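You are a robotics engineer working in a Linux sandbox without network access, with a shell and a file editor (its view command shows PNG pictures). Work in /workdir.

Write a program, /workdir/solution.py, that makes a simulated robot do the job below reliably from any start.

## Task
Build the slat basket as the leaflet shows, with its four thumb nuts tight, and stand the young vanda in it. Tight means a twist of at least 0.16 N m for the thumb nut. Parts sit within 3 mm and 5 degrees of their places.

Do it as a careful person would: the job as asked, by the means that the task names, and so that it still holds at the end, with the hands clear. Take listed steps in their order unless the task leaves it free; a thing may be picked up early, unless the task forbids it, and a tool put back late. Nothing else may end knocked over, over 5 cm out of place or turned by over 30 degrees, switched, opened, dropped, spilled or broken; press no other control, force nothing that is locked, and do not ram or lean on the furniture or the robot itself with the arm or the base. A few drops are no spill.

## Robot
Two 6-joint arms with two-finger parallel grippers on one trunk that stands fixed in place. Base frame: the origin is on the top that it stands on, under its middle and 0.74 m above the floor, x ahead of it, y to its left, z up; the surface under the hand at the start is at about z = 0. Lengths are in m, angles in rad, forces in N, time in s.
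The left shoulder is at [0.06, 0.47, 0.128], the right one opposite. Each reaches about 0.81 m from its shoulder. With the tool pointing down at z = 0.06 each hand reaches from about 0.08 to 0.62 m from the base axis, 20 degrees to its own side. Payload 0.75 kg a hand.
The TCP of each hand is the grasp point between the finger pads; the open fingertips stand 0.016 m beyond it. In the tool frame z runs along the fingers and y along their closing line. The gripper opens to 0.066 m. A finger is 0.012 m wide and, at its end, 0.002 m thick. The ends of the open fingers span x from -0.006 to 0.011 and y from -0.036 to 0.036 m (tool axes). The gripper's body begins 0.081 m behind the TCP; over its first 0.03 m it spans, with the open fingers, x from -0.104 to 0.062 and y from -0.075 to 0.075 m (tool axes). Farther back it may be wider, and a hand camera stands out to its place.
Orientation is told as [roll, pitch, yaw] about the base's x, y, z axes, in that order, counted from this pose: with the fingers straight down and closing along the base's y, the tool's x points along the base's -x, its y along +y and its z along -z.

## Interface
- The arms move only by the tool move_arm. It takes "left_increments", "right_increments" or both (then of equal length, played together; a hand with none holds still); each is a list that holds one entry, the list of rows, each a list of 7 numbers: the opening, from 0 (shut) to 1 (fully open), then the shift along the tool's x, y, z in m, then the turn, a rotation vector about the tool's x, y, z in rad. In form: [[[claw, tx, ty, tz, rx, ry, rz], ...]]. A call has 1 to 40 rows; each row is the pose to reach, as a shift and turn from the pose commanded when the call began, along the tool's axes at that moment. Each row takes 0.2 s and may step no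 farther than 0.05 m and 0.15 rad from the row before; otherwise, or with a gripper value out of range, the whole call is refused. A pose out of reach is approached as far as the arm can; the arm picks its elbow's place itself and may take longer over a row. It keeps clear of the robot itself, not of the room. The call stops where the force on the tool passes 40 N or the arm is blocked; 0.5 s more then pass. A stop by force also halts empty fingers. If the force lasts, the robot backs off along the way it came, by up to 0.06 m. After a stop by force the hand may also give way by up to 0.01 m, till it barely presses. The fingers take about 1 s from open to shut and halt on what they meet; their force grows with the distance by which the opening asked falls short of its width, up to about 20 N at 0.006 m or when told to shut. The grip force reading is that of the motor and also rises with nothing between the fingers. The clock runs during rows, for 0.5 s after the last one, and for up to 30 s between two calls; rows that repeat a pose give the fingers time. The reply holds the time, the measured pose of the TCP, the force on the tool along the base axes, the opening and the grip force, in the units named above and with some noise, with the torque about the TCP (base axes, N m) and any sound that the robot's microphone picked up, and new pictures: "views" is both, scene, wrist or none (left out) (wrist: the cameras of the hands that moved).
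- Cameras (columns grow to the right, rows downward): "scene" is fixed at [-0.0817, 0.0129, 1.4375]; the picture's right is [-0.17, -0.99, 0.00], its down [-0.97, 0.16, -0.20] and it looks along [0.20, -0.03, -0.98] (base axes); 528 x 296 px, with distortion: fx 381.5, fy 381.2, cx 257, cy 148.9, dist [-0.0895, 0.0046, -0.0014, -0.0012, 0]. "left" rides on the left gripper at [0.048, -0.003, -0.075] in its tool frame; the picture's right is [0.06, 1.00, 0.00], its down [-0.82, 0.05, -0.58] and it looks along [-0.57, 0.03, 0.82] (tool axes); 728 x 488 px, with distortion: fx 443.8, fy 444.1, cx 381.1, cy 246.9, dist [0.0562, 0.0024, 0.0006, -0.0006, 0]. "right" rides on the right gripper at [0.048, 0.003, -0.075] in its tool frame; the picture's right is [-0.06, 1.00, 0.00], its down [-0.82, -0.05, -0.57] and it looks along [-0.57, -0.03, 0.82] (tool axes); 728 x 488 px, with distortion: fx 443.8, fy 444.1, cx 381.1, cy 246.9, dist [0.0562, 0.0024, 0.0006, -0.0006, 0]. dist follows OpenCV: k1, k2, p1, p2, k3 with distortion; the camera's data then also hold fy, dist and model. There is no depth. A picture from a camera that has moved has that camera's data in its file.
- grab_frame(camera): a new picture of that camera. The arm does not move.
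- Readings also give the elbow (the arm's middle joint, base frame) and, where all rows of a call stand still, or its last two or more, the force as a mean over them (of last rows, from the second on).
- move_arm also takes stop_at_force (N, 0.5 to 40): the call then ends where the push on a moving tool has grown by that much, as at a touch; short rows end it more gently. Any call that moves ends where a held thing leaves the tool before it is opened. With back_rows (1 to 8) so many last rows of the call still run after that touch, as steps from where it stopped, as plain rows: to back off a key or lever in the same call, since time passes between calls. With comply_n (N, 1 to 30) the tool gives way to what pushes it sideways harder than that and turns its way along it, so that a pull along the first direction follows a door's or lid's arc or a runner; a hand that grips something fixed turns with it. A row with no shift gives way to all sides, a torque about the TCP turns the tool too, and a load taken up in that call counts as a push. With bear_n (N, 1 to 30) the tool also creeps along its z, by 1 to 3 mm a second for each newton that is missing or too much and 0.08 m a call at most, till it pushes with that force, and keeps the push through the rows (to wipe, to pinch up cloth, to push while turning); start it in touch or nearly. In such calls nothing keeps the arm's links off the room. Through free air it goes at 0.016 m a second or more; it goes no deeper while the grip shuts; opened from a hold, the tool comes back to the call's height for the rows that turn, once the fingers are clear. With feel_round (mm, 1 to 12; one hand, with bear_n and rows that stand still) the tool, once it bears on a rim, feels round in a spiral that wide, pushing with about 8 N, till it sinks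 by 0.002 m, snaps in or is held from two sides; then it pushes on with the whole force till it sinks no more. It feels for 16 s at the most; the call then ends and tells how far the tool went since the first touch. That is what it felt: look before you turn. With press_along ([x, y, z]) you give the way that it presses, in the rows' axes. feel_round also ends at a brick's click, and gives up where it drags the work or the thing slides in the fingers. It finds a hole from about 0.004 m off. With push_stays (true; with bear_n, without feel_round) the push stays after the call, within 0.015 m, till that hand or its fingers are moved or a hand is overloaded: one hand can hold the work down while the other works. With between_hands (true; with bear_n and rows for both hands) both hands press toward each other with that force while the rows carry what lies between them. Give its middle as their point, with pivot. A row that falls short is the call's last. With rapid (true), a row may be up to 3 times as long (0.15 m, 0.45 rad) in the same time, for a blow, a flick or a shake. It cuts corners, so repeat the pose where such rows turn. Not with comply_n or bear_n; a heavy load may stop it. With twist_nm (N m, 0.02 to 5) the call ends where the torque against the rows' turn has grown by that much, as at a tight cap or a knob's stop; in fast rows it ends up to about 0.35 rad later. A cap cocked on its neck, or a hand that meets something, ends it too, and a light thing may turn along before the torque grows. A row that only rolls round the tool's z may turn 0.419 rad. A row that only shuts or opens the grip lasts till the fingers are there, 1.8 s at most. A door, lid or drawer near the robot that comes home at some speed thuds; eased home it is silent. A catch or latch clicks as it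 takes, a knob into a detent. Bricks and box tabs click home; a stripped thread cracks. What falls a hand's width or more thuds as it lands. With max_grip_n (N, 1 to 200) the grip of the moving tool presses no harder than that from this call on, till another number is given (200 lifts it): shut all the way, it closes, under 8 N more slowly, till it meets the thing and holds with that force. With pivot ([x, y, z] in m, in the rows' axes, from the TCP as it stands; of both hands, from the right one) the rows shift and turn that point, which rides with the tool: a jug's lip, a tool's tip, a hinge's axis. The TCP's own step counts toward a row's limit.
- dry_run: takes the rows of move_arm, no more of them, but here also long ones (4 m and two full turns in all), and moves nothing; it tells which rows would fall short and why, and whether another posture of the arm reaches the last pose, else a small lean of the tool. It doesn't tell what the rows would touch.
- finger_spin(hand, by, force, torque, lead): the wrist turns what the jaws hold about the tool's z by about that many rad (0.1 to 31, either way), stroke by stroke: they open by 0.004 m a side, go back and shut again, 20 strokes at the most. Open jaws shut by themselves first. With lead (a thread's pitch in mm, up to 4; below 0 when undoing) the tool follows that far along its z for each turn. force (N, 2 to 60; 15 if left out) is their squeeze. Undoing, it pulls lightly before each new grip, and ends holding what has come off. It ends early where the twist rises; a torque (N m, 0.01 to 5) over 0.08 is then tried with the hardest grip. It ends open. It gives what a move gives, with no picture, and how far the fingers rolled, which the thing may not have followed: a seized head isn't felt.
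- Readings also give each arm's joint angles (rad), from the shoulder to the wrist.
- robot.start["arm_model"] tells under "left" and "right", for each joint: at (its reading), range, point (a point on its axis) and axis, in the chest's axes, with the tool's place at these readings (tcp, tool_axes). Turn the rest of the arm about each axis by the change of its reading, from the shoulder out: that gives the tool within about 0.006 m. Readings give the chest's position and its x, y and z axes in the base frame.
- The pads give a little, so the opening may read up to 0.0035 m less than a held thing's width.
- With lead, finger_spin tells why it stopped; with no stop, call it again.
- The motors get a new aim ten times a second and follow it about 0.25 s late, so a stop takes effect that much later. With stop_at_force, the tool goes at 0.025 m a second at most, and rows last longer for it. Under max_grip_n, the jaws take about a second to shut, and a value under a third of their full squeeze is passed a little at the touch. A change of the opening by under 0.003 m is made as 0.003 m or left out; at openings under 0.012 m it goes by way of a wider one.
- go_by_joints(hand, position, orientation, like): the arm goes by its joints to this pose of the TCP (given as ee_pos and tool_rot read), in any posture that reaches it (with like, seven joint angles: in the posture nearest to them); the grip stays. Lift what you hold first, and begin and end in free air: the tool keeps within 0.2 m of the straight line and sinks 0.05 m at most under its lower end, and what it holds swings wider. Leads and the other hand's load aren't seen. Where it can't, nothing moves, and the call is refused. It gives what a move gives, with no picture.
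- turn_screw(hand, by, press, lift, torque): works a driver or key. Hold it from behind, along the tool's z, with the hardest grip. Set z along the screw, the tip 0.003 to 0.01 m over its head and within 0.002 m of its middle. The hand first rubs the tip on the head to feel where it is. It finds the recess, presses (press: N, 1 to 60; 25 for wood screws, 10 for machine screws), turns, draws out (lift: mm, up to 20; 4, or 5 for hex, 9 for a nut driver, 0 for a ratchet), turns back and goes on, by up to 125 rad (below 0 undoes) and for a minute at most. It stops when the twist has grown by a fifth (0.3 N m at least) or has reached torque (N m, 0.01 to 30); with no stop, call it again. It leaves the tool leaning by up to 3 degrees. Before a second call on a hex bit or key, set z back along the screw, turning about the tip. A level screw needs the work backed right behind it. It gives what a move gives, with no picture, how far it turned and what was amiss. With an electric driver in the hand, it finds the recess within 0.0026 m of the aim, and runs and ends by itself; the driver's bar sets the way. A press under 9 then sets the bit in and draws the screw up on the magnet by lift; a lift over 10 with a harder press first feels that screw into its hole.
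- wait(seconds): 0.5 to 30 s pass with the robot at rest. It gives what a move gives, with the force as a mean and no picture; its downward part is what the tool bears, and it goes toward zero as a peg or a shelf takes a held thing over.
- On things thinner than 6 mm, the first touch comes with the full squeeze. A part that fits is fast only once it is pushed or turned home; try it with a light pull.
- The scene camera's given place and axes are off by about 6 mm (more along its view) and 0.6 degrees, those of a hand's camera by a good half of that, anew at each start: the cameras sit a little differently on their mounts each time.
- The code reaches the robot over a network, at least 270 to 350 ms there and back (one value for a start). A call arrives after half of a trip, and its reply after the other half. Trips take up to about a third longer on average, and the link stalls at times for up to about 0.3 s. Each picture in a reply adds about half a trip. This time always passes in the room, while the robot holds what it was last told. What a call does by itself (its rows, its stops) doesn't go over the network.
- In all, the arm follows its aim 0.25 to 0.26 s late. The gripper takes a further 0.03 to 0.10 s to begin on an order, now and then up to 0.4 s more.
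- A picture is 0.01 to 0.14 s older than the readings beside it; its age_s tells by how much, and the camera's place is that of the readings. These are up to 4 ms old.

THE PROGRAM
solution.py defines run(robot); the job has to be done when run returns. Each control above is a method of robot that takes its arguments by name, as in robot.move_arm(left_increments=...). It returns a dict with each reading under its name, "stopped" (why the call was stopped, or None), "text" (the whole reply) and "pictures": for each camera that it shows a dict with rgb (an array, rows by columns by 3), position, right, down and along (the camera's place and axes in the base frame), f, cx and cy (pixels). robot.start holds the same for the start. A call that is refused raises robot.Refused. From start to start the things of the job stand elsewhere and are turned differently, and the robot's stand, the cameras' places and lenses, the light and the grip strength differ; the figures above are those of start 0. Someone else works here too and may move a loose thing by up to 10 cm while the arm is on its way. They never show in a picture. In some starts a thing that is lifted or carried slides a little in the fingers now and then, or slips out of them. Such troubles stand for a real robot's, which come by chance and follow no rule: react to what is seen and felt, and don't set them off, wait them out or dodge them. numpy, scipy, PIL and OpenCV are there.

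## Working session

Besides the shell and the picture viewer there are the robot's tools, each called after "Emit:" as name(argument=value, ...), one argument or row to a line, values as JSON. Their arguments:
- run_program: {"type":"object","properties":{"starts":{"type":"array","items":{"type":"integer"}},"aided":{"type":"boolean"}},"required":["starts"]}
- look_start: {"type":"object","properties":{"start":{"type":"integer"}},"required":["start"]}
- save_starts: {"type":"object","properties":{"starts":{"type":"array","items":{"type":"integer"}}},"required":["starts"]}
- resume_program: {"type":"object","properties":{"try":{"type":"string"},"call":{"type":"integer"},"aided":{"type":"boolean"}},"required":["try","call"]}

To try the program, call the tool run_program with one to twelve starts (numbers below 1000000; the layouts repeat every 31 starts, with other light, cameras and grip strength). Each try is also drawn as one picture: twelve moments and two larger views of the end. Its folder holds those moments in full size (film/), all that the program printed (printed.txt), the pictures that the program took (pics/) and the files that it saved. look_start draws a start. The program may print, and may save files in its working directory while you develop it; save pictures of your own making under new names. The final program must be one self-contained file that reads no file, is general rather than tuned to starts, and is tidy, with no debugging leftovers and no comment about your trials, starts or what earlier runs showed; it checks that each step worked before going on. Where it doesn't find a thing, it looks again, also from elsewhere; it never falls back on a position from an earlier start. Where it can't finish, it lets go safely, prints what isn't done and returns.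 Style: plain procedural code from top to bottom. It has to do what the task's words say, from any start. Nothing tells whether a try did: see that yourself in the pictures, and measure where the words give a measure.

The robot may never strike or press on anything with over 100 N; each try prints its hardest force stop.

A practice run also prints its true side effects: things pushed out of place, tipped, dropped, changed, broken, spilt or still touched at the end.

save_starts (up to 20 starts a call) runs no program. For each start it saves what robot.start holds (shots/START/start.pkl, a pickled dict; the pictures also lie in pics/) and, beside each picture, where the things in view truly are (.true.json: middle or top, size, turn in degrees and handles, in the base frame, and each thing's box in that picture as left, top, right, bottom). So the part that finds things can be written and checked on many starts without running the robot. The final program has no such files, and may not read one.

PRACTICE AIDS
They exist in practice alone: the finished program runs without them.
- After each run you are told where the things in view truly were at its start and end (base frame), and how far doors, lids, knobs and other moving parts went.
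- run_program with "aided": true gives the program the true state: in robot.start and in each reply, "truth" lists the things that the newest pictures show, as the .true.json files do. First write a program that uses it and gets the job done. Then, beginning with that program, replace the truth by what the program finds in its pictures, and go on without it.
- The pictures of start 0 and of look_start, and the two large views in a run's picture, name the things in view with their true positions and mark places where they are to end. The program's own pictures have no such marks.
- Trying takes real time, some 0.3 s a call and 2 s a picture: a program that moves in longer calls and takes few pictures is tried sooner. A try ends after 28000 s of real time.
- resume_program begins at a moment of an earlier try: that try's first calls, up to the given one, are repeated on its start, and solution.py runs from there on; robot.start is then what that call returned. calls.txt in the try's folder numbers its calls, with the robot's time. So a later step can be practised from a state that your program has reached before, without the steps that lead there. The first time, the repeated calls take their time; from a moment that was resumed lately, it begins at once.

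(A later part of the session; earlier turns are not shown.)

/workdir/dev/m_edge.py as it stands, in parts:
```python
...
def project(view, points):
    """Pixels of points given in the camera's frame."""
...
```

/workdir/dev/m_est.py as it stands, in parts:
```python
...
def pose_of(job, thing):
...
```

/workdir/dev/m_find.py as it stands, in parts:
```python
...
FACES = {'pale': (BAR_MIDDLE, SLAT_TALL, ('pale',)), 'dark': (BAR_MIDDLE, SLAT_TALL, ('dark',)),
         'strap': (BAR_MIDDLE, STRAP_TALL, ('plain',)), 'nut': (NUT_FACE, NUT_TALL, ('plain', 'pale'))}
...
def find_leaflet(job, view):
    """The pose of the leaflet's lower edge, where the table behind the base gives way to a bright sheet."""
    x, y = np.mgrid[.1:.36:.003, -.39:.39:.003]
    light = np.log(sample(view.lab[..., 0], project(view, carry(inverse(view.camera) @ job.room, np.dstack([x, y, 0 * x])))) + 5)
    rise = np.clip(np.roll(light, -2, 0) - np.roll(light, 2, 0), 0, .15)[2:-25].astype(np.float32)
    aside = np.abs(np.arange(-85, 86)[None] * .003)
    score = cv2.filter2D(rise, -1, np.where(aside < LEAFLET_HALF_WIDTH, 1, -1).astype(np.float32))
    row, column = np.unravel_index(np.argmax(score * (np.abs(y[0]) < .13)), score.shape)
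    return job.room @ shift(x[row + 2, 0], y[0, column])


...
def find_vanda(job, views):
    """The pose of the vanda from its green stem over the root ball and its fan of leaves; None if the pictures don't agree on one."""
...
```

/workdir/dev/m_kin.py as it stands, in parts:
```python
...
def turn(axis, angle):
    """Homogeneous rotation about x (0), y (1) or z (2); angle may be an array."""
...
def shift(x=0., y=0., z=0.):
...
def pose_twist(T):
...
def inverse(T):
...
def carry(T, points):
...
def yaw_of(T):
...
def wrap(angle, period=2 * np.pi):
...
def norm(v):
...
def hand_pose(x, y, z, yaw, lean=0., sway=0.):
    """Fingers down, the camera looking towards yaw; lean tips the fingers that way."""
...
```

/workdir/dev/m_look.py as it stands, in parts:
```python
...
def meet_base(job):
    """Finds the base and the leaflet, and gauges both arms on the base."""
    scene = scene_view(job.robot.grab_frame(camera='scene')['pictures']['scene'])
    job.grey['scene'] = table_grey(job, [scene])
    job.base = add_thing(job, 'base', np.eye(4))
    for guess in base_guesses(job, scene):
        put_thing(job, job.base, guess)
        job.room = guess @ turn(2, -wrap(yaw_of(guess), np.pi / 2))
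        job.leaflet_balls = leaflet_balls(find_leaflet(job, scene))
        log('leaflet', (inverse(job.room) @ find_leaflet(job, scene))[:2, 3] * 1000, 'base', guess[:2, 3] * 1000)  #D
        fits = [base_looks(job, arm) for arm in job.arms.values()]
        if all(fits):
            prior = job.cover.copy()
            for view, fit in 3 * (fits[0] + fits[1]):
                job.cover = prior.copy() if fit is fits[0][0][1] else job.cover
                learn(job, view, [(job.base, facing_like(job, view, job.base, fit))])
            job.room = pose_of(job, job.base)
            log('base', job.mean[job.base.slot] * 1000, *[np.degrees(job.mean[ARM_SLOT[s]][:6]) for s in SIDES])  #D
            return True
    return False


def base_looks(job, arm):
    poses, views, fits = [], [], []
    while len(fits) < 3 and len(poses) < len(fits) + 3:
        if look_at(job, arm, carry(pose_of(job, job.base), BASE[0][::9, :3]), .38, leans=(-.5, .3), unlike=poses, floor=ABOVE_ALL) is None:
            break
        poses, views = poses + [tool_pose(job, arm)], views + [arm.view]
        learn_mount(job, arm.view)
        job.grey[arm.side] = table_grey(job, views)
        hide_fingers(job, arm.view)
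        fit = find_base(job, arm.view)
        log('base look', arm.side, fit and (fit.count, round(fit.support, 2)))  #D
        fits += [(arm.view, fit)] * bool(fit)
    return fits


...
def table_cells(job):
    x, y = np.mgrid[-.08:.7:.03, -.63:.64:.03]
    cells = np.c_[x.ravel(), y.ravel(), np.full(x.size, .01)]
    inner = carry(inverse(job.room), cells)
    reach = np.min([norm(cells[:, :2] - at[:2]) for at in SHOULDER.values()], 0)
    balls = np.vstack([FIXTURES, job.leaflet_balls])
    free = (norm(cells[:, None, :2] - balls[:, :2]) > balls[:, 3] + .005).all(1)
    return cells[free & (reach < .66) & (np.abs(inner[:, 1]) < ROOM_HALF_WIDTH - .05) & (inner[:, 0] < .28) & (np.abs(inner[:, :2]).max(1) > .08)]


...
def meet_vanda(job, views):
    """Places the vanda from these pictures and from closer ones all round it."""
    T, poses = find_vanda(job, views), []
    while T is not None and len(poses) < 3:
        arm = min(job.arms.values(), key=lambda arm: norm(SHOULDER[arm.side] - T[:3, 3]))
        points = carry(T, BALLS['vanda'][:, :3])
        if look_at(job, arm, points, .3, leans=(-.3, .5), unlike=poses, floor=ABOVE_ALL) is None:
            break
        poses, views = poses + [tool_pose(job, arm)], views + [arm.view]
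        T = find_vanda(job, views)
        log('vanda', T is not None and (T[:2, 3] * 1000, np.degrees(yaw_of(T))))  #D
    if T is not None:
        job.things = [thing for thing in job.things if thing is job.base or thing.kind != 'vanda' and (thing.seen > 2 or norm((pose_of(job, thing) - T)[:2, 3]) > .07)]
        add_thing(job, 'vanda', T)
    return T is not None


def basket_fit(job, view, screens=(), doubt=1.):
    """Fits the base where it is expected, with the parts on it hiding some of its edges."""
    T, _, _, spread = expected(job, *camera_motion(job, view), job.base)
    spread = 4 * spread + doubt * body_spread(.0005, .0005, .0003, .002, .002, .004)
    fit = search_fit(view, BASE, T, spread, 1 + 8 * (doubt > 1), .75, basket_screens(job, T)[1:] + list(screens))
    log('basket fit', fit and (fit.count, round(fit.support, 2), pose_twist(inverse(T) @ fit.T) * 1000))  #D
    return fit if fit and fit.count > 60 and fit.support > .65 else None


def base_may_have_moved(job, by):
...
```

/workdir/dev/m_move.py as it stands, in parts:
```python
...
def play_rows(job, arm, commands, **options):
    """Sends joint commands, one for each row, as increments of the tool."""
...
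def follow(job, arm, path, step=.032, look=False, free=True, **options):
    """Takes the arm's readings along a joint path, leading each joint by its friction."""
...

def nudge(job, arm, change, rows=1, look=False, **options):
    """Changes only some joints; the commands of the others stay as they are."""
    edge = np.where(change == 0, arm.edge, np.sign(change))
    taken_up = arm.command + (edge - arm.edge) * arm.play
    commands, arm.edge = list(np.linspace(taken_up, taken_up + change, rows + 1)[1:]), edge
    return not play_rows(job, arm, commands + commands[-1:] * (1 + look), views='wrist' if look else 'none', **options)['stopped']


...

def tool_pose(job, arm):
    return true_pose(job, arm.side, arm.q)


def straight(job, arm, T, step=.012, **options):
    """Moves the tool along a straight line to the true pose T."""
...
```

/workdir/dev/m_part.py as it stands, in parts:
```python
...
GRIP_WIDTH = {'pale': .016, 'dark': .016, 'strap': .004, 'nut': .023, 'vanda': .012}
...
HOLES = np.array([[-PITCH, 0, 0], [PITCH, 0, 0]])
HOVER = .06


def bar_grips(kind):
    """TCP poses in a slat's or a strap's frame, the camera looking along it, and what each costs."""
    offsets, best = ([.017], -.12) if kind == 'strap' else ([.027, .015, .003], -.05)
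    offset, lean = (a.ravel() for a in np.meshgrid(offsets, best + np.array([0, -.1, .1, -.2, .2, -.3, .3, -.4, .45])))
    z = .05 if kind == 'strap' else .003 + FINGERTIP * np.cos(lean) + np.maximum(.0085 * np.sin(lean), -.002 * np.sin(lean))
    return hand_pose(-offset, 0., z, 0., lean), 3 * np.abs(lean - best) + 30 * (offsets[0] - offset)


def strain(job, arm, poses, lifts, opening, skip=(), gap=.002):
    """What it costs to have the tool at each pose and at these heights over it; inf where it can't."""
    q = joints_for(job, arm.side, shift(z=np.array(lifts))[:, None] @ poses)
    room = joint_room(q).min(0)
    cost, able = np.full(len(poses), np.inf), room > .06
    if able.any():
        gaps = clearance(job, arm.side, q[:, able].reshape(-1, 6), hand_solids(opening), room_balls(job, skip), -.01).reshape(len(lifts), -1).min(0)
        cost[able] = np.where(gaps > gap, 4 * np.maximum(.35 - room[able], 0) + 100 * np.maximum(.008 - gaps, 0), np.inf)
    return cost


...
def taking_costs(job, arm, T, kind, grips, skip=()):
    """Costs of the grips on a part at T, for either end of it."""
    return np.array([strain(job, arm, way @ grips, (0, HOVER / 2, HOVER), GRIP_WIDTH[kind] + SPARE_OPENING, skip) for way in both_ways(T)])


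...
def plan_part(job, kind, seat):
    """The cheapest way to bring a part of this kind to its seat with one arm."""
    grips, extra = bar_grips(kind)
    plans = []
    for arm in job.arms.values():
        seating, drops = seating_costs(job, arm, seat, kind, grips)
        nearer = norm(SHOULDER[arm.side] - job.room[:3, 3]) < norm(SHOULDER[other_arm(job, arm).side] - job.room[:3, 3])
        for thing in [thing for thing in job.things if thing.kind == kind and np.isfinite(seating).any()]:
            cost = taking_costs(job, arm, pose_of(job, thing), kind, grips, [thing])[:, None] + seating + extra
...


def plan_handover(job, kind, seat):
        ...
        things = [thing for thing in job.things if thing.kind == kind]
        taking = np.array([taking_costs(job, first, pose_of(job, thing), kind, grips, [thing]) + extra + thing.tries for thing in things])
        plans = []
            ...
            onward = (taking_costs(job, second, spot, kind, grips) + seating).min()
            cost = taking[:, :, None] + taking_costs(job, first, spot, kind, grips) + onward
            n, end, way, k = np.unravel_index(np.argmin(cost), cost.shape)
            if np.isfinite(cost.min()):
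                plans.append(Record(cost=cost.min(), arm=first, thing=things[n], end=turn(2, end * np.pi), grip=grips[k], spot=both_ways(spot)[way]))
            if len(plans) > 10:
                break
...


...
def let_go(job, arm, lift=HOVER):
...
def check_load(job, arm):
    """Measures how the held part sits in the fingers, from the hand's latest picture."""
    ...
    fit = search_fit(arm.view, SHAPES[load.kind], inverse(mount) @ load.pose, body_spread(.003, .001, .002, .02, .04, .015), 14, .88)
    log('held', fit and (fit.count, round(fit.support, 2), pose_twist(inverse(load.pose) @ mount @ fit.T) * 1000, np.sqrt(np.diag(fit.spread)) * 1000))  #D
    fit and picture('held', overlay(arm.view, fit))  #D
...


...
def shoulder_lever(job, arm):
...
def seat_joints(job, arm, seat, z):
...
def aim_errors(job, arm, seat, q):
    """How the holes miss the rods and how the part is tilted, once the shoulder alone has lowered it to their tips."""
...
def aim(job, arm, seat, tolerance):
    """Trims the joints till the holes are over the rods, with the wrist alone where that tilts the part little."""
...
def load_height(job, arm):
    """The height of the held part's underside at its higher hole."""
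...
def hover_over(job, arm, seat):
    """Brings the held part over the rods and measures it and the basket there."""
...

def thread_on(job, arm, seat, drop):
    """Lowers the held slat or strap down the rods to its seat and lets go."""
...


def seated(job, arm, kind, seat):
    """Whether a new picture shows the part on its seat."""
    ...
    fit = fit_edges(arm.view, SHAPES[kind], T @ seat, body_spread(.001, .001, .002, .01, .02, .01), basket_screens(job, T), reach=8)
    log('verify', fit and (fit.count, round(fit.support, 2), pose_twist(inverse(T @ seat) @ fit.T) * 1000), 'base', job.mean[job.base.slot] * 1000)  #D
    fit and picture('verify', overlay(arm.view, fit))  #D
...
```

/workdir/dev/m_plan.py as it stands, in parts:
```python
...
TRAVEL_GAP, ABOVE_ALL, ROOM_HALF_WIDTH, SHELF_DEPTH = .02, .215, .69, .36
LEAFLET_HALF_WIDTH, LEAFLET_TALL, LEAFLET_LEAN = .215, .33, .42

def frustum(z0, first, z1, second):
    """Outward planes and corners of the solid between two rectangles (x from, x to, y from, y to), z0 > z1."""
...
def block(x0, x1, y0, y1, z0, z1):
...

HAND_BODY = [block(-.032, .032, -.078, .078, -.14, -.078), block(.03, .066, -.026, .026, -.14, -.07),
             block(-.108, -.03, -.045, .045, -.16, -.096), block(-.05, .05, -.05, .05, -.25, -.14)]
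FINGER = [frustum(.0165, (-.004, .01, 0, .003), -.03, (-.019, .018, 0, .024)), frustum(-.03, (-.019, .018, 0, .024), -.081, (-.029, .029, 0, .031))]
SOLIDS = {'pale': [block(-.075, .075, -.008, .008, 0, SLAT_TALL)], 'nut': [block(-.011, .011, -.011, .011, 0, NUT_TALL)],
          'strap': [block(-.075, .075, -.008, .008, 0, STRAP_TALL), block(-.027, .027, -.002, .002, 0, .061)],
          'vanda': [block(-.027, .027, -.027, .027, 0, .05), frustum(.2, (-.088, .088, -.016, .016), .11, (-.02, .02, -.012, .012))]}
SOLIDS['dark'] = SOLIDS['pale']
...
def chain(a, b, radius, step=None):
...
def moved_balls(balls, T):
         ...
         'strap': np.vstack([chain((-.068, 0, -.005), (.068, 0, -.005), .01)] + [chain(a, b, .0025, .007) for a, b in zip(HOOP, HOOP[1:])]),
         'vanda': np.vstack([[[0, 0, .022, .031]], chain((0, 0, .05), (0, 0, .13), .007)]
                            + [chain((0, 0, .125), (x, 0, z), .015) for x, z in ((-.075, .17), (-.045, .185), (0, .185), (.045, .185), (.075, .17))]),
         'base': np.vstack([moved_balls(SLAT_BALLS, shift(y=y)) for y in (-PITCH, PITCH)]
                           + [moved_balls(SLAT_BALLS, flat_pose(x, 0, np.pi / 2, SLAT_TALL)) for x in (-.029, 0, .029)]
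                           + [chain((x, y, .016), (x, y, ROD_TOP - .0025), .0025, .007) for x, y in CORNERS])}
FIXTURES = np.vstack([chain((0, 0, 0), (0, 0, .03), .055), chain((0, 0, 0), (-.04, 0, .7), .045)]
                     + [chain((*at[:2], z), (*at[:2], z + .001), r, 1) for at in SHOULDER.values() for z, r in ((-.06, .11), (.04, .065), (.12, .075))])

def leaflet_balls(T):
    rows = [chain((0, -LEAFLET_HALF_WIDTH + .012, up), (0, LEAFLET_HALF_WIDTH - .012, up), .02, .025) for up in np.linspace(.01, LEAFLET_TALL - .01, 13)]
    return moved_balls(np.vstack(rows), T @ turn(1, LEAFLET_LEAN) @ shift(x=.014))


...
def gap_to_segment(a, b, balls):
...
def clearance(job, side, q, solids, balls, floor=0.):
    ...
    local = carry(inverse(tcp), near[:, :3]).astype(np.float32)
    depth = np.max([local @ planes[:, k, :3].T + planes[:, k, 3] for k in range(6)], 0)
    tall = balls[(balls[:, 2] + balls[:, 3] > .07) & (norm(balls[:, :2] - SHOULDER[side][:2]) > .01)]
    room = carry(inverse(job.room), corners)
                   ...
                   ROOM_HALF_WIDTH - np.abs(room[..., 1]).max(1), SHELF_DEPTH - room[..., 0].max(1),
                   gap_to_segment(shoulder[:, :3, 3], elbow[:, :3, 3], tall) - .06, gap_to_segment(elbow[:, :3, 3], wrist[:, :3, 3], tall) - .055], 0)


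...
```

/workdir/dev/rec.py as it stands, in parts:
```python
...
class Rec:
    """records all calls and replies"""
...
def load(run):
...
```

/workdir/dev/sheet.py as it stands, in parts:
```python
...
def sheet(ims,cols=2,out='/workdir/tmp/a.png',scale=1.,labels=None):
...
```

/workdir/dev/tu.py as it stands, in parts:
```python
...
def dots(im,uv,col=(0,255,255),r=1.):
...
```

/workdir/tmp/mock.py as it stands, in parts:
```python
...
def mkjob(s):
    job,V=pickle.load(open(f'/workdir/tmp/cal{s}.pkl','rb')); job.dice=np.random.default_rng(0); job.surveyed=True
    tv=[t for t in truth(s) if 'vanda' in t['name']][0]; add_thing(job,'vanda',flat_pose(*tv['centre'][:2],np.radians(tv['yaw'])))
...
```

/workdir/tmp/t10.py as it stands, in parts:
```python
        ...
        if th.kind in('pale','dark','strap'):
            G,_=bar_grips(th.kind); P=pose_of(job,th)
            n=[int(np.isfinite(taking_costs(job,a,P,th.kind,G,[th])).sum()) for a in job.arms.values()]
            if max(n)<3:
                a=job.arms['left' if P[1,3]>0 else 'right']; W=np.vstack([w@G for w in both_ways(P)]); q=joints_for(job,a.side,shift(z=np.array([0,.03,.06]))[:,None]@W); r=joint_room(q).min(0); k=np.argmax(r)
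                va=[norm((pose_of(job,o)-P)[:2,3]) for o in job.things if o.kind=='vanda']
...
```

View /workdir/tmp/a.png

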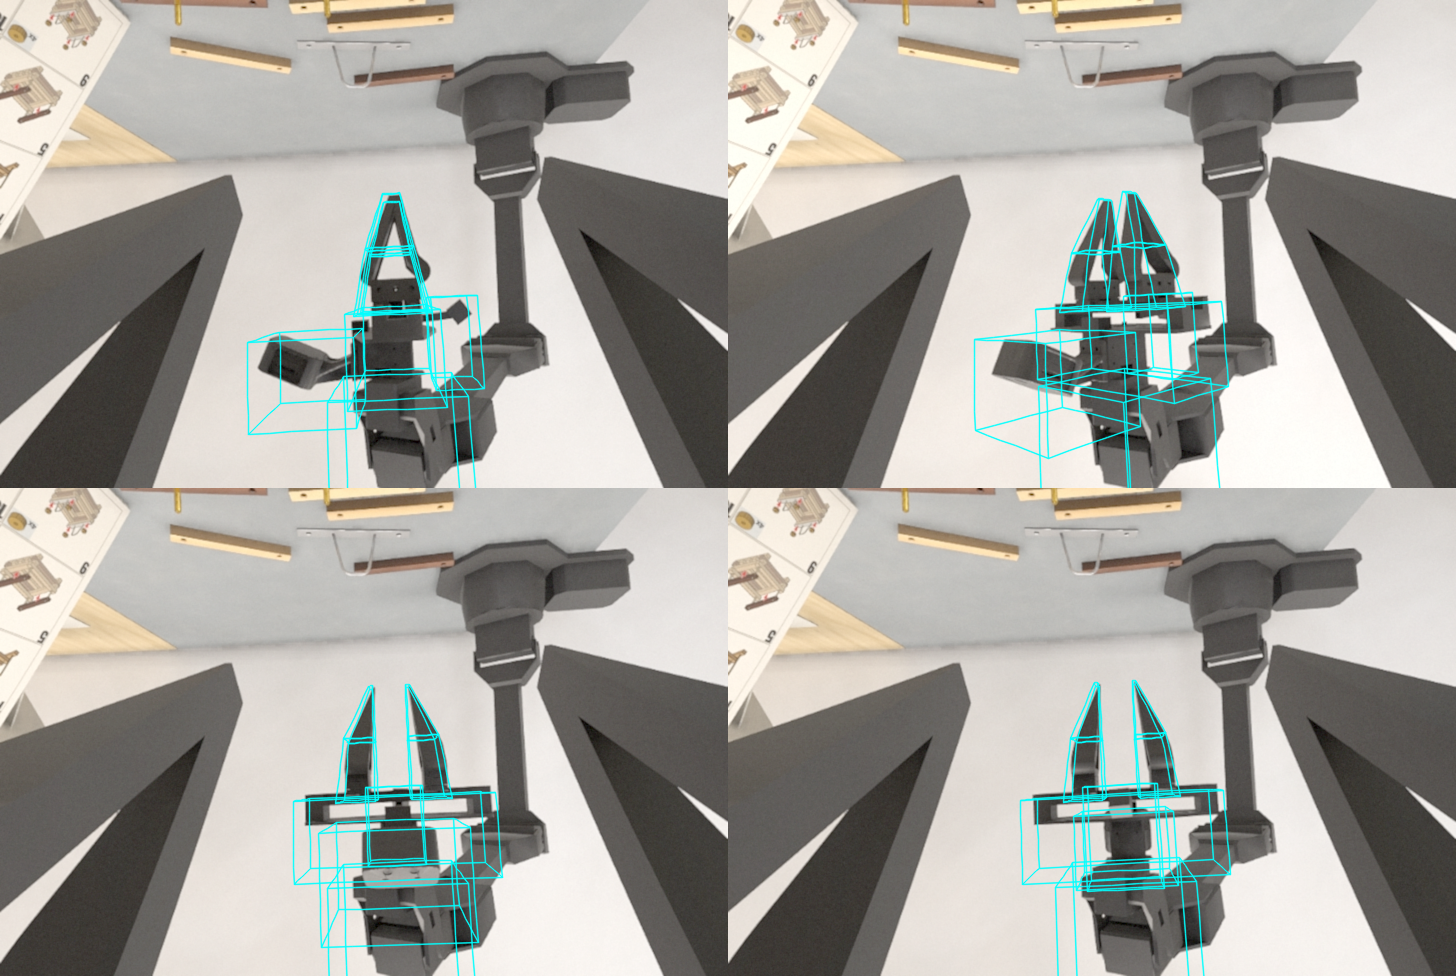

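View /workdir/tmp/b.png

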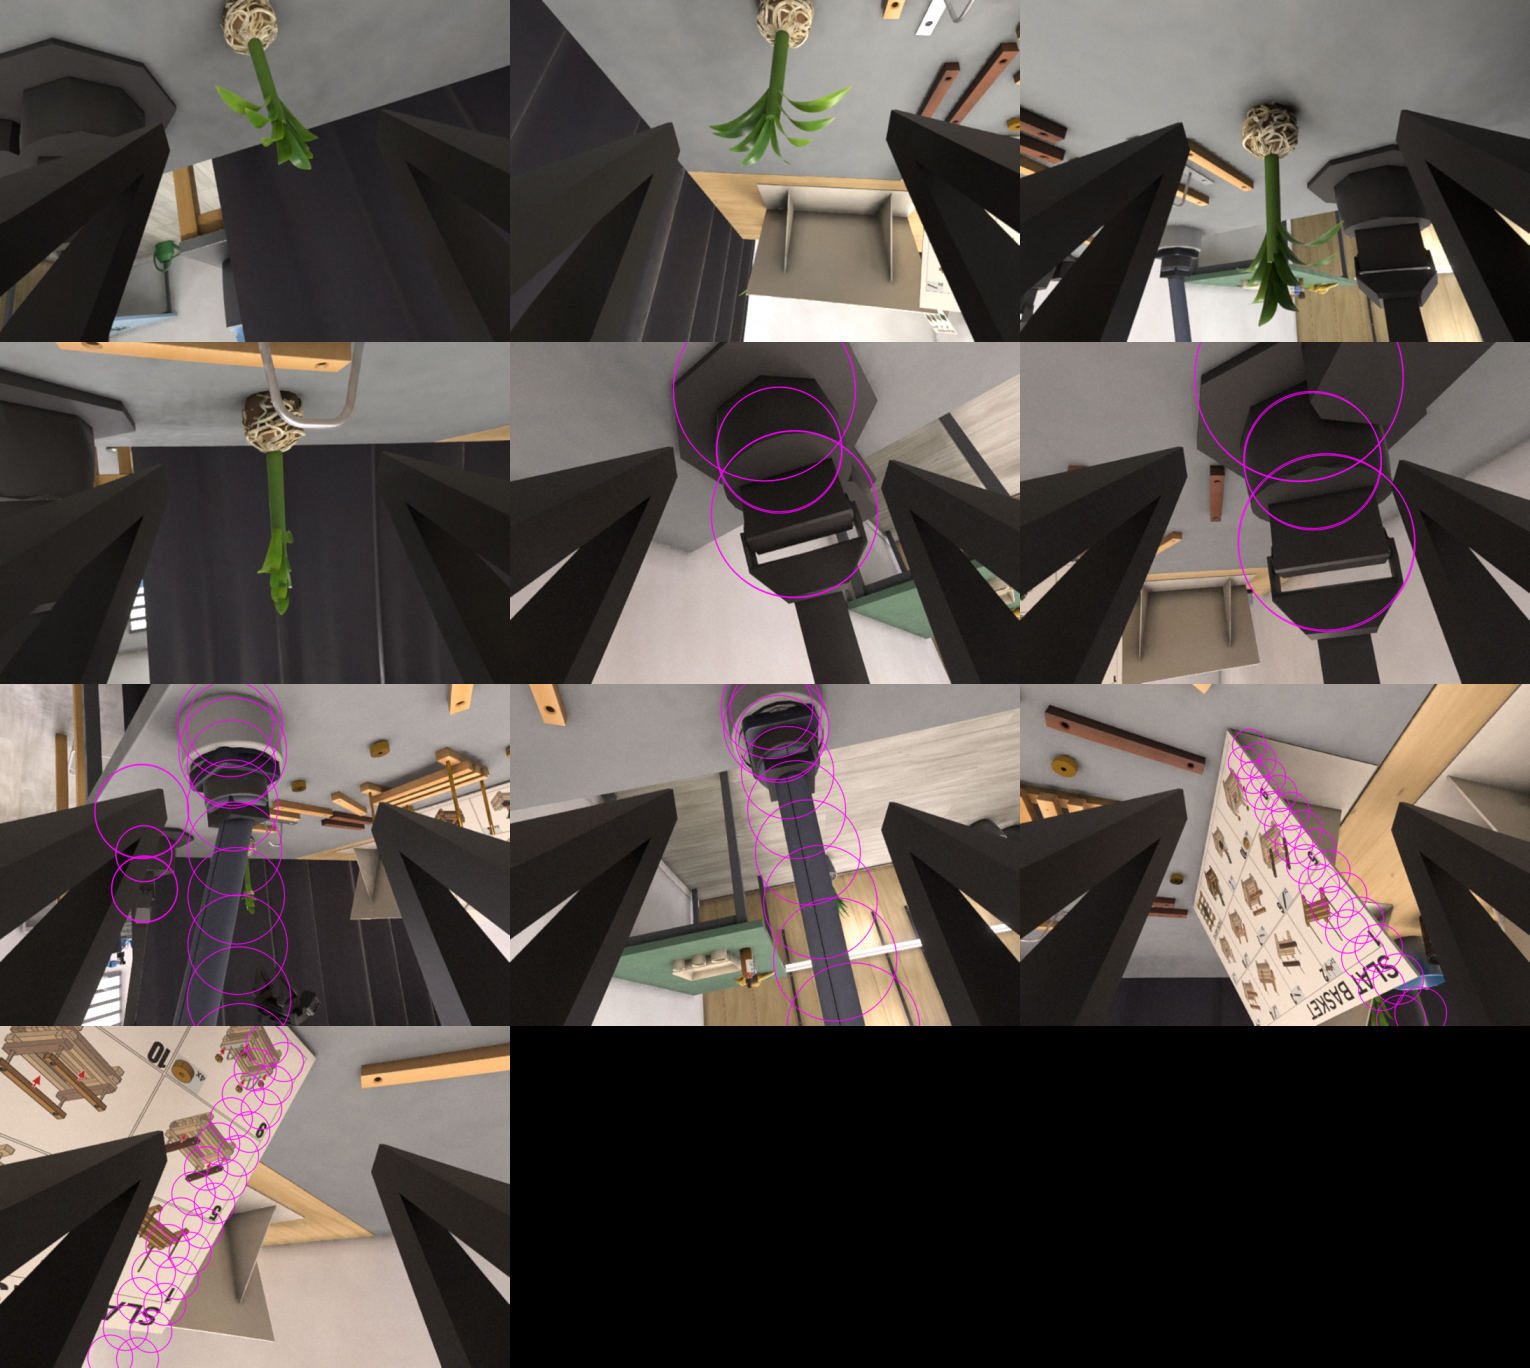

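```bash
cd /workdir; cat > tmp/t12.py <<'E'
import sys; sys.path.insert(0,'dev')
from m_job import *; from tu import *
job,V=pickle.load(open('runs/010_start0/views.pkl','rb'))
def rect(v,cam,T,axis,lo,hi,zlo,zhi,k=2.2,gam=.55):
    z,x=np.mgrid[zhi:zlo:-1/k,lo:hi:1/k]/1000; P=np.dstack([x,0*x,z] if axis==0 else [0*x,x,z])
    im=cv2.remap(cv2.LUT(v.rgb,(255*(np.arange(256)/255)**gam).astype(np.uint8)),project(v,carry(inverse(cam)@T,P)).astype(np.float32),None,cv2.INTER_CUBIC)
    for X in range(-200,201,20):
        for Z in range(-300,300,20):
            if lo<=X<=hi and zlo<=Z<=zhi: dots(im,np.array([[(X-lo)*k,(zhi-Z)*k]]),(255,0,0) if X%100 and Z%100 else (0,0,255),1.6)
    return im
H=[v for v in V if v[0]=='hand']; ims=[rect(*H[1][1:],0,-120,100,-260,30),rect(*H[3][1:],1,-110,110,-260,30),rect(*H[4][1:],1,-110,110,-260,30)]
W=[v for v in V if v[0]=='vanda']; T=find_vanda(job,[w[1] for w in W]); print(T[:2,3],np.degrees(yaw_of(T)))
van=[t for t in job.things if t.kind=='vanda'][0]; T=pose_of(job,van)
ims+=[rect(W[1][1],W[1][2],T,0,-110,110,-20,270,gam=1),rect(W[2][1],W[2][2],T,0,-110,110,-20,270,gam=1),rect(W[3][1],W[3][2],T,1,-110,110,-20,270,gam=1)]
sheet(ims,3,'tmp/a.png',scale=1)
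E
python3 tmp/t12.py
```

```text
[ 0.29 -0.41] 112.0
```

View /workdir/tmp/a.png

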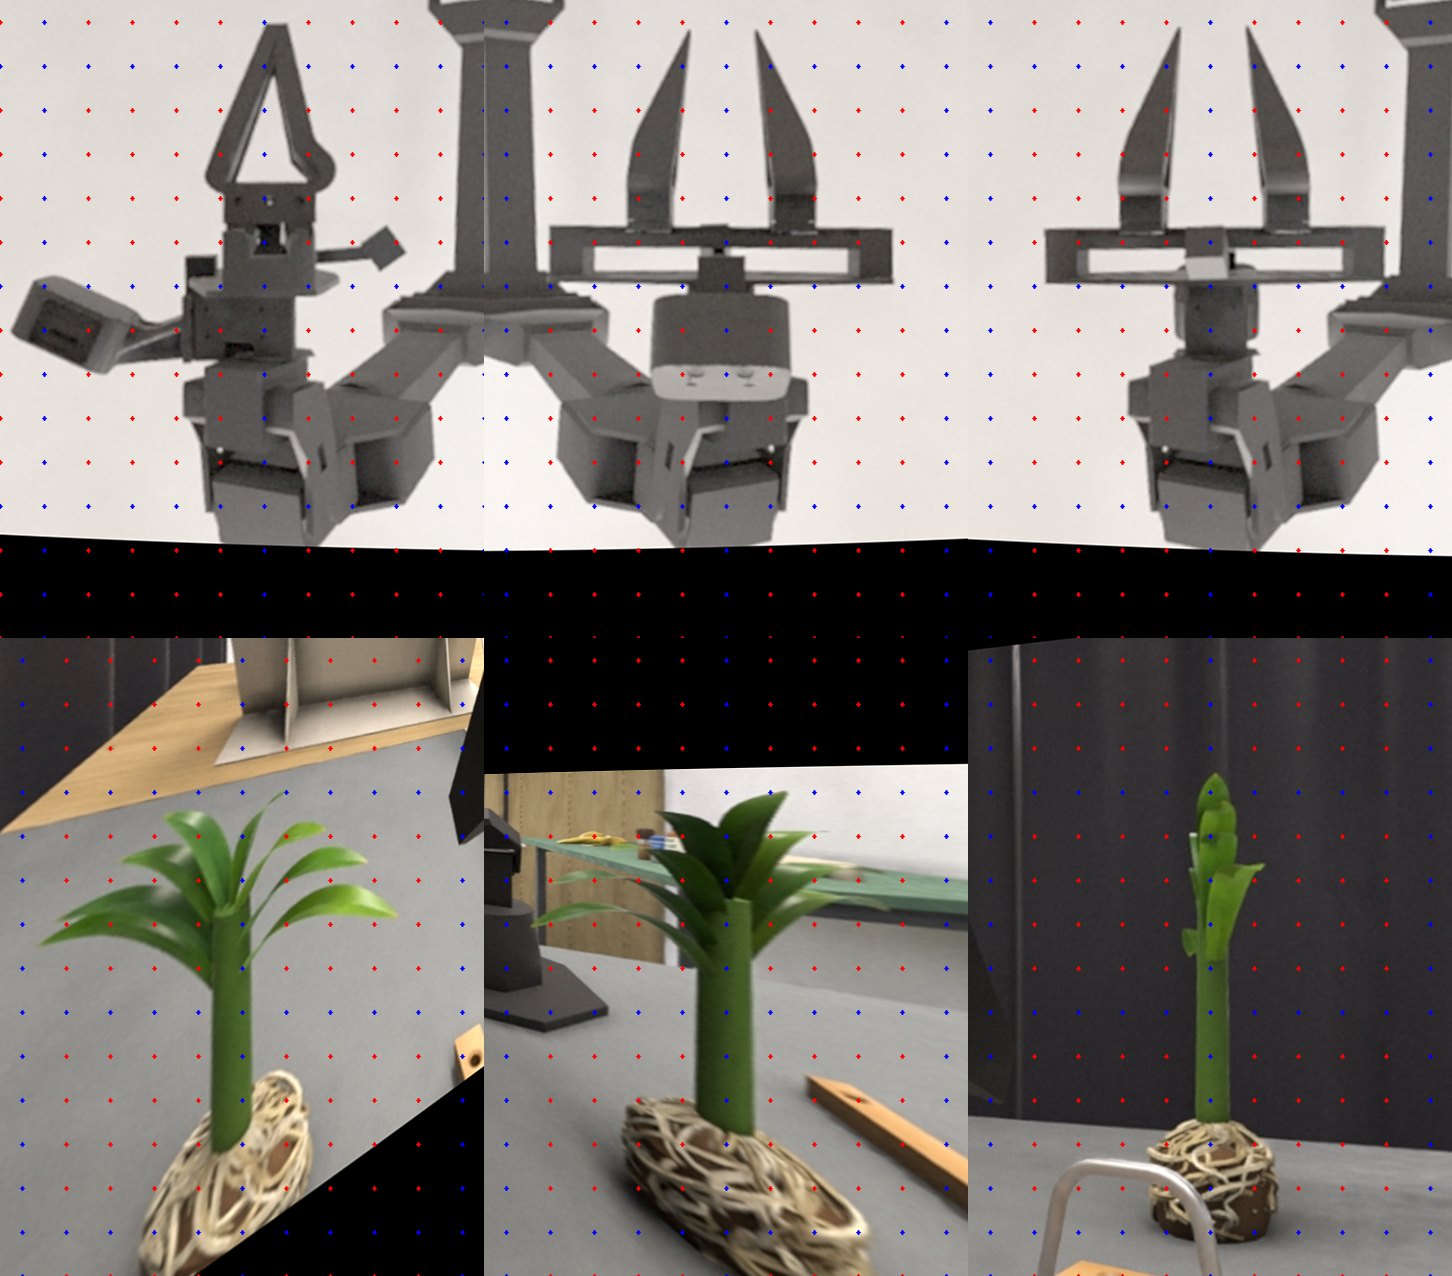

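```bash
cd /workdir; python3 - <<'E'
s=open('dev/m_plan.py').read()
a=s.index('HAND_BODY ='); b=s.index('SOLIDS = ')
s=s[:a]+'''HAND_BODY = [block(-.021, .024, -.078, .078, -.102, -.073), block(.042, .065, -.012, .012, -.095, -.072), block(.02, .045, -.008, .008, -.092, -.08),
             block(-.112, -.035, -.028, .028, -.145, -.096), block(-.038, .038, -.038, .038, -.235, -.09)]
FINGER = [frustum(.0165, (-.003, .01, 0, .003), -.045, (-.027, .031, .002, .029)), block(-.027, .031, .002, .029, -.074, -.045)]
'''+s[b:]
s=s.replace("frustum(.2, (-.088, .088, -.016, .016), .11, (-.02, .02, -.012, .012))]","block(-.083, .083, -.016, .016, .115, .2)]")
a=s.index("         'vanda': np.vstack("); b=s.index("         'base': np.vstack(")
s=s[:a]+'''         'vanda': np.vstack([[[0, 0, .022, .031]], chain((0, 0, .05), (0, 0, .15), .0075)]
                            + [chain((0, 0, .128), (side * x, 0, z), .012) for x, z in ((.045, .142), (.05, .168), (.032, .185), (.01, .19)) for side in (-1, 1)]
                            + [chain((side * .045, 0, .142), (side * .072, 0, .142), .012) for side in (-1, 1)]),
'''+s[b:]
a=s.index('FIXTURES ='); b=s.index('def leaflet_balls')
s=s[:a]+'''FIXTURES = np.vstack([[[0, 0, .02, .055], [-.005, 0, .07, .042]], chain((-.02, 0, .1), (-.05, 0, .7), .028)]
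                     + [np.array([[0, 0, -.2, .232], [0, 0, .04, .066], [0, 0, .12, .06], [-.1, 0, 0, .06]]) + [*at[:2], 0, 0] for at in SHOULDER.values()])


'''+s[b:]
s=s.replace("LEAFLET_HALF_WIDTH, LEAFLET_TALL, LEAFLET_LEAN = .215, .33, .42","LEAFLET_HALF_WIDTH, LEAFLET_TALL, LEAFLET_LEAN = .213, .32, .42")
s=s.replace("rows = [chain((0, -LEAFLET_HALF_WIDTH + .012, up), (0, LEAFLET_HALF_WIDTH - .012, up), .02, .025) for up in np.linspace(.01, LEAFLET_TALL - .01, 13)]\n    return moved_balls(np.vstack(rows), T @ turn(1, LEAFLET_LEAN) @ shift(x=.014))",
"""edge = LEAFLET_HALF_WIDTH - .018
    rows = [chain((0, -edge, up), (0, edge, up), .02, .022) for up in np.linspace(.005, LEAFLET_TALL - .015, 15)]
    foot = [chain((.03, y, -.01), (.16, y, -.01), .02) for y in (-edge, edge)]
    return moved_balls(np.vstack([moved_balls(np.vstack(rows), turn(1, LEAFLET_LEAN) @ shift(x=.018)), *foot]), T)""")
s=s.replace("gap_to_segment(shoulder[:, :3, 3], elbow[:, :3, 3], tall) - .06, gap_to_segment(elbow[:, :3, 3], wrist[:, :3, 3], tall) - .055]","gap_to_segment(shoulder[:, :3, 3], elbow[:, :3, 3], tall) - .06, gap_to_segment(elbow[:, :3, 3], wrist[:, :3, 3], tall) - .04]")
open('dev/m_plan.py','w').write(s)
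s=open('dev/m_look.py').read()
s=s.replace("free = (norm(cells[:, None, :2] - balls[:, :2]) > balls[:, 3] + .005).all(1)","free = (norm(cells[:, None] - balls[:, :3]) > balls[:, 3] + .02).all(1) & ((inner[:, 0] < job.leaflet[0]) | (np.abs(inner[:, 1] - job.leaflet[1]) > LEAFLET_HALF_WIDTH))")
s=s.replace("""        job.leaflet_balls = leaflet_balls(find_leaflet(job, scene))
        log('leaflet', (inverse(job.room) @ find_leaflet(job, scene))[:2, 3] * 1000, 'base', guess[:2, 3] * 1000)  #D""","""        job.leaflet = find_leaflet(job, scene)
        job.leaflet_balls = leaflet_balls(job.room @ shift(*job.leaflet))
        log('leaflet', job.leaflet * 1000, 'base', guess[:2, 3] * 1000)  #D""")
s=s.replace("""            job.room = pose_of(job, job.base)
""","""            job.room = pose_of(job, job.base) @ turn(2, -wrap(job.mean[job.base.slot][2], np.pi / 2))
            job.leaflet_balls = leaflet_balls(job.room @ shift(*job.leaflet))
""")
s=s.replace("guess @ turn(2, -wrap(yaw_of(guess), np.pi / 2))","shift(*guess[:2, 3])").replace("pose_of(job, job.base) @ turn(2, -wrap(job.mean[job.base.slot][2], np.pi / 2))","shift(*job.mean[job.base.slot][:2])")
open('dev/m_look.py','w').write(s)
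s=open('dev/m_find.py').read()
s=s.replace("    return job.room @ shift(x[row + 2, 0], y[0, column])","    return np.array([x[row + 2, 0], y[0, column]])").replace("The pose of the leaflet's lower edge, where the table behind the base gives way to a bright sheet.","The middle of the leaflet's lower edge, counted from the base: there the table gives way to a bright sheet.")
open('dev/m_find.py','w').write(s)
s=open('dev/m_part.py').read()
a=s.index('def bar_grips'); b=s.index('def strain')
s=s[:a]+'''def bar_grips(kind, seating=True):
    """TCP poses in a slat's or a strap's frame, the camera looking along it, and what each costs; for seating a hole has to be in view."""
    offsets, extra, best = ([.018, 0, -.018], [0, 1, 1], -.12) if kind == 'strap' else ([.024, .034, .01, -.01, -.03, .046, -.048], [0, .6, 1, 1.2, 2, 2, 3], -.05)
    offset, lean = (a.ravel() for a in np.meshgrid(offsets, best + np.array([0, -.1, .1, -.2, .2, -.3, .3, -.42, .45, -.55, .6])))
    z = .054 if kind == 'strap' else .003 + FINGERTIP * np.cos(lean) + np.maximum(.0085 * np.sin(lean), -.002 * np.sin(lean))
    grips = hand_pose(-offset, 0., z, 0., lean)
    holes = carry(inverse(grips @ MOUNT['left']), HOLES + [0, 0, FACES[kind][1]])
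    shown = (np.abs(holes[..., 1]) < .5 * holes[..., 2])[:, :1 if kind == 'strap' else 2]
    cost = 3 * np.abs(lean - best) + np.tile(extra, 11) + seating * (.8 * ~shown[:, 0] + .4 * ~shown[:, -1])
    keep = (shown.any(1) & (np.abs(offset) < .04)) | (not seating)
    return grips[keep], cost[keep]


'''+s[b:]
s=s.replace("(0, HOVER / 2, HOVER), GRIP_WIDTH","(0, HOVER / 2, HOVER), GRIP_WIDTH").replace("HOVER = .06","HOVER = .045")
s=s.replace("""    grips, extra = bar_grips(kind)
    for second in""","""    (grips, extra), (loose, more) = bar_grips(kind), bar_grips(kind, False)
    for second in""")
s=s.replace("taking = np.array([taking_costs(job, first, pose_of(job, thing), kind, grips, [thing]) + extra + thing.tries for thing in things])","taking = np.array([taking_costs(job, first, pose_of(job, thing), kind, loose, [thing]) + more + thing.tries for thing in things])")
s=s.replace("cost = taking[:, :, None] + taking_costs(job, first, spot, kind, grips) + onward","cost = taking[:, :, None] + taking_costs(job, first, spot, kind, loose) + onward").replace("grip=grips[k], spot=","grip=loose[k], spot=")
open('dev/m_part.py','w').write(s)
E
sed -i 's/G,_=bar_grips(th.kind);/G,_=bar_grips(th.kind,False);/; s/if max(n)<3:/if max(n)<5:/; s/\[0,.03,.06\]/[0,.045]/' tmp/t10.py; python3 tmp/t10.py; python3 -c "
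import sys; sys.path.insert(0,'dev')
from m_job import *
for k in('pale','strap'):
    G,c=bar_grips(k); print(len(G),[(round(-g[0,3]*1000),round(g[0,2],2),round(x,1)) for g,x in sorted(zip(G.tolist() and G,c.tolist()),key=lambda a:a[1])[:8]])" | sed 's/np.float64//g'
```

```text
0 pale [ 230. -295.] 178 [0, 0] dist 244 room 0.82 154 [0.54 0.19 2.14 0.21 1.12 0.45] gap [0.02] vanda [133.84]
7 pale [510. -40.] -95 [0, 0] dist 622 room 0.45 44 [0.55 0.72 1.3  0.65 0.84 1.84] gap [-24.17] vanda [413.4]
13 dark [233. 557.] -60 [0, 0] dist 194 room 0.56 154 [-0.2   0.07  2.44  0.49  1.12  0.52] gap [-30.67] vanda [821.46]
14 pale [ 183. -322.] 154 [0, 0] dist 192 room 0.64 154 [0.28 0.12 2.36 0.43 1.17 0.47] gap [-16.23] vanda [349.45]
17 dark [495. 104.] -90 [0, 0] dist 568 room 0.55 97 [-0.46  0.62  1.46 -0.64  0.91  1.47] gap [-3.57] vanda [476.19]
19 pale [483.  29.] -110 [3, 0] dist 611 room 0.27 35 [-0.56  0.9   0.94 -0.57  1.24  1.53] gap [-8.41] vanda [445.58]
21 dark [ 557. -222.] -3 [0, 0] dist 555 room 0.6 99 [ 0.56  0.55  1.5  -0.18  0.9   0.72] gap [-9.1] vanda [112.16]
24 dark [ 556. -312.] 2 [0, 0] dist 521 room 0.65 111 [ 0.34  0.52  1.53 -0.02  1.04  0.31] gap [4.53] vanda [99.01]
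26 pale [ 110. -251.] -173 [0, 3] dist 225 room 0.78 154 [0.85 0.21 2.22 0.41 1.22 0.48] gap [1.07] vanda [446.94]
50 [(24, (-0.05), 0.0), (24, (0.05), 0.3), (24, (0.15), 0.6), (24, (-0.15), 0.7), (24, (0.25), 0.9), (34, (0.05), 0.9), (34, (-0.05), 1.0), (24, (-0.25), 1.0)]
6 [(18, (-0.31), 0.6), (18, (-0.41), 0.9), (18, (-0.51), 1.3), (18, (-0.62), 1.7), (0, (-0.51), 2.3), (0, (-0.62), 2.7)]
```

```bash
cd /workdir; python3 - <<'E'
s=open('dev/m_plan.py').read()
s=s.replace("""    depth = np.max([local @ planes[:, k, :3].T + planes[:, k, 3] for k in range(6)], 0)
""","""    beyond = [np.maximum(*[local @ planes[:, j, :3].T + planes[:, j, 3] for j in (k, k + 1)]) for k in (0, 2, 4)]
    depth = np.sqrt(sum(np.maximum(b, 0) ** 2 for b in beyond)) + np.minimum(np.max(beyond, 0), 0)
""")
open('dev/m_plan.py','w').write(s)
s=open('dev/m_part.py').read()
s=s.replace("""    keep = (shown.any(1) & (np.abs(offset) < .04)) | (not seating)
    return grips[keep], cost[keep]
""","""    if not seating:
        swayed = [shift(z=.002) @ grips[::2] @ shift(z=FINGERTIP) @ turn(0, sway) @ shift(z=-FINGERTIP) for sway in (-.16, .16)]
        return np.vstack([grips, *swayed]), np.r_[cost, cost[::2] + 2, cost[::2] + 2]
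    keep = (shown.any(1) | (kind == 'strap')) & (np.abs(offset) < .04)
    return grips[keep], cost[keep]
""")
a=s.index('def thread_on'); b=s.index('def seated')
s=s[:a]+'''def sink_to(job, arm, z):
    """Lowers the held part by the shoulder alone, making up once or twice for what friction holds back."""
    for _ in range(3):
        gap = (tool_pose(job, arm) @ arm.load.pose)[2, 3] - z
        if gap > .002:
            before = arm.q[1]  #D
            nudge(job, arm, np.array([0, min(gap, .03 if _ == 0 else .004) / shoulder_lever(job, arm), 0, 0, 0, 0]), int(gap / .004) + 1)
            log('  sink', gap * 1000, 'got', (arm.q[1] - before) * shoulder_lever(job, arm) * 1000, 'lead', (arm.command - arm.q) * 1000, arm.force)  #D
    take_picture(job, arm)


def thread_on(job, arm, seat, drop):
    """Lowers the held slat or strap down the rods to its seat and lets go."""
    for _ in range(4):
        if not hover_over(job, arm, seat):
            return False
        aim(job, arm, seat, .0006)
        sink_to(job, arm, ROD_TOP - .009)
        base_may_have_moved(job, .0005)
        if not check_load(job, arm):
            return False
        log('engage', (load_height(job, arm) - ROD_TOP) * 1000, aim_errors(job, arm, seat, arm.q)[0] * 1000, arm.force)  #D
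        if load_height(job, arm) < ROD_TOP - .003:
            for _ in range(2):
                z = (tool_pose(job, arm) @ arm.load.pose)[2, 3]
                if z > seat[2, 3] + drop + .002:
                    follow(job, arm, [seat_joints(job, arm, seat, z) for z in np.linspace(z, seat[2, 3] + drop, 6)[1:]], .007)
                log('seated', (load_height(job, arm) - seat[2, 3] - drop) * 1000, (tool_pose(job, arm) @ arm.load.pose - pose_of(job, job.base) @ seat)[:2, 3] * 1000, arm.force)  #D
            let_go(job, arm, ROD_TOP + .025 - seat[2, 3] + .03 * (arm.load.kind == 'strap'))
            base_may_have_moved(job, .002)
            return True
        straight(job, arm, shift(z=.02) @ tool_pose(job, arm))
    return False


'''+s[b:]
s=s.replace("fit and (fit.count, round(fit.support, 2), pose_twist(inverse(load.pose) @ mount @ fit.T) * 1000, np.sqrt(np.diag(fit.spread)) * 1000))","*(fit and (fit.count, fit.support, pose_twist(inverse(load.pose) @ mount @ fit.T) * 1000, np.sqrt(np.diag(fit.spread))[[0, 4]] * 1000) or ()))")
s=s.replace("fit and (fit.count, round(fit.support, 2), pose_twist(inverse(T @ seat) @ fit.T) * 1000)","*(fit and (fit.count, fit.support, pose_twist(inverse(T @ seat) @ fit.T) * 1000) or ())")
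open('dev/m_part.py','w').write(s)
s=open('dev/m_look.py').read()
s=s.replace("fit and (fit.count, round(fit.support, 2), pose_twist(inverse(T) @ fit.T) * 1000))","*(fit and (fit.count, fit.support, pose_twist(inverse(T) @ fit.T) * 1000) or ()))").replace("fit and (fit.count, round(fit.support, 2)))","*(fit and (fit.count, fit.support) or ()))")
s=s.replace("T is not None and (T[:2, 3] * 1000, np.degrees(yaw_of(T))))","*(T is not None and (T[:2, 3] * 1000, np.degrees(yaw_of(T))) or ()))").replace("leans=(-.3, .5), unlike=poses, floor=ABOVE_ALL","leans=(-.4, .5), unlike=poses, floor=ABOVE_ALL")
open('dev/m_look.py','w').write(s)
s=open('dev/m_move.py').read()
s=s.replace('''def tool_pose(''','''def take_picture(job, arm):
    play_rows(job, arm, [arm.command], views='wrist')


def tool_pose(''')
s=s.replace("def nudge(job, arm, change, rows=1, look=False, **options):","def nudge(job, arm, change, rows=1, **options):").replace("commands + commands[-1:] * (1 + look), views='wrist' if look else 'none', **options)['stopped']","commands + commands[-1:], views='none', **options)['stopped']")
open('dev/m_move.py','w').write(s)
E
python3 tmp/t10.py; sed -i 's/job.surveyed=True/job.surveyed=True; job.leaflet=np.array([.193,0]); job.leaflet_balls=leaflet_balls(job.room@shift(x=.193))/' tmp/mock.py; python3 tmp/mock.py 0 3 5 13 2 7 | grep -v survey
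cat > solution.py <<'E'
import sys,traceback; sys.path.insert(0,'/workdir/dev')
import m_job,dbg
from rec import Rec
def run(robot):
    robot=Rec(robot); dbg.S['robot']=robot
    try: m_job.run(robot)
    except Exception:
        dbg.log(traceback.format_exc()); print('EXC',traceback.format_exc()[-200:])
E
```

```text
7 pale [510. -40.] -95 [0, 0] dist 622 room 0.45 77 [0.55 0.72 1.3  0.65 0.84 1.84] gap [-24.17] vanda [413.4]
21 dark [ 557. -222.] -3 [0, 0] dist 555 room 0.6 206 [ 0.56  0.55  1.5  -0.18  0.9   0.72] gap [-9.1] vanda [112.16]
0 l1.5/24/0.05/4 r1.0/24/0.05/4 r0.6/24/-0.05/4 l1.1/24/-0.05/4 l0.8/24/0.05/0 r0.0/24/-0.05/0 r0.0/24/-0.05/0 l0.8/24/-0.05/0 l0.8/24/0.05/0 r0.0/24/-0.05/0 r0.0/24/-0.05/0 l0.5/24/-0.05/0 r0.7/18/-0.31/0 l1.1/18/-0.31/0 t 247
3 l1.5/24/0.05/4 l1.5/24/0.05/4 l1.1/24/-0.05/4 l1.1/24/-0.05/4 l1.0/24/-0.05/0 r0.9/24/0.25/0 r0.9/24/0.15/0 H0.0(1s) l1.0/24/-0.05/0 r1.8/24/0.52/0 r2.2/34/0.39/0 l3.4/34/0.15/0 FAIL t 191
5 r1.5/24/0.05/4 l2.3/24/0.15/12 r1.1/24/-0.05/4 r1.1/24/-0.05/4 r0.5/24/-0.05/0 r0.5/24/-0.05/0 r1.8/24/-0.34/0 l1.0/24/0.05/0 r1.0/24/-0.05/0 l0.7/24/0.15/0 H0.0(1s) r1.0/24/-0.05/0 l0.6/24/0.15/0 r2.0/18/-0.51/0 l1.0/18/-0.41/0 t 270
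13 l1.5/24/0.05/4 l1.5/24/0.05/4 l1.1/24/-0.05/4 l1.1/24/-0.05/4 l0.5/24/-0.05/0 l0.5/24/-0.05/0 l0.7/24/-0.05/0 l1.7/24/0.25/0 l1.0/24/-0.05/0 l1.1/24/-0.05/0 l3.0/24/0.39/0 l4.4/-30/-0.25/0 l1.1/18/-0.31/0 l2.3/18/-0.51/0 t 228
2 r1.8/24/0.05/4 l1.0/24/0.05/4 r1.1/24/-0.05/4 l0.6/24/-0.05/4 r1.0/24/0.05/0 l0.0/24/-0.05/0 r2.5/24/-0.34/0 l0.0/24/-0.05/0 r1.0/24/0.05/0 l0.0/24/-0.05/0 r1.9/24/0.39/0 l0.0/24/-0.05/0 r1.1/18/-0.31/0 l0.6/18/-0.31/0 t 282
7 r1.5/24/0.05/4 r1.5/24/0.05/4 r1.1/24/-0.05/4 l1.1/24/0.15/4 r0.5/24/-0.05/0 r0.5/24/-0.05/0 H0.0(1s) r0.5/24/-0.05/0 l1.0/24/-0.05/0 r0.8/24/-0.05/0 l0.6/24/0.15/0 r1.0/24/-0.05/0 H5.1(1s) l1.1/24/0.05/0 r1.1/18/-0.31/0 l0.9/18/-0.41/0 t 276
```

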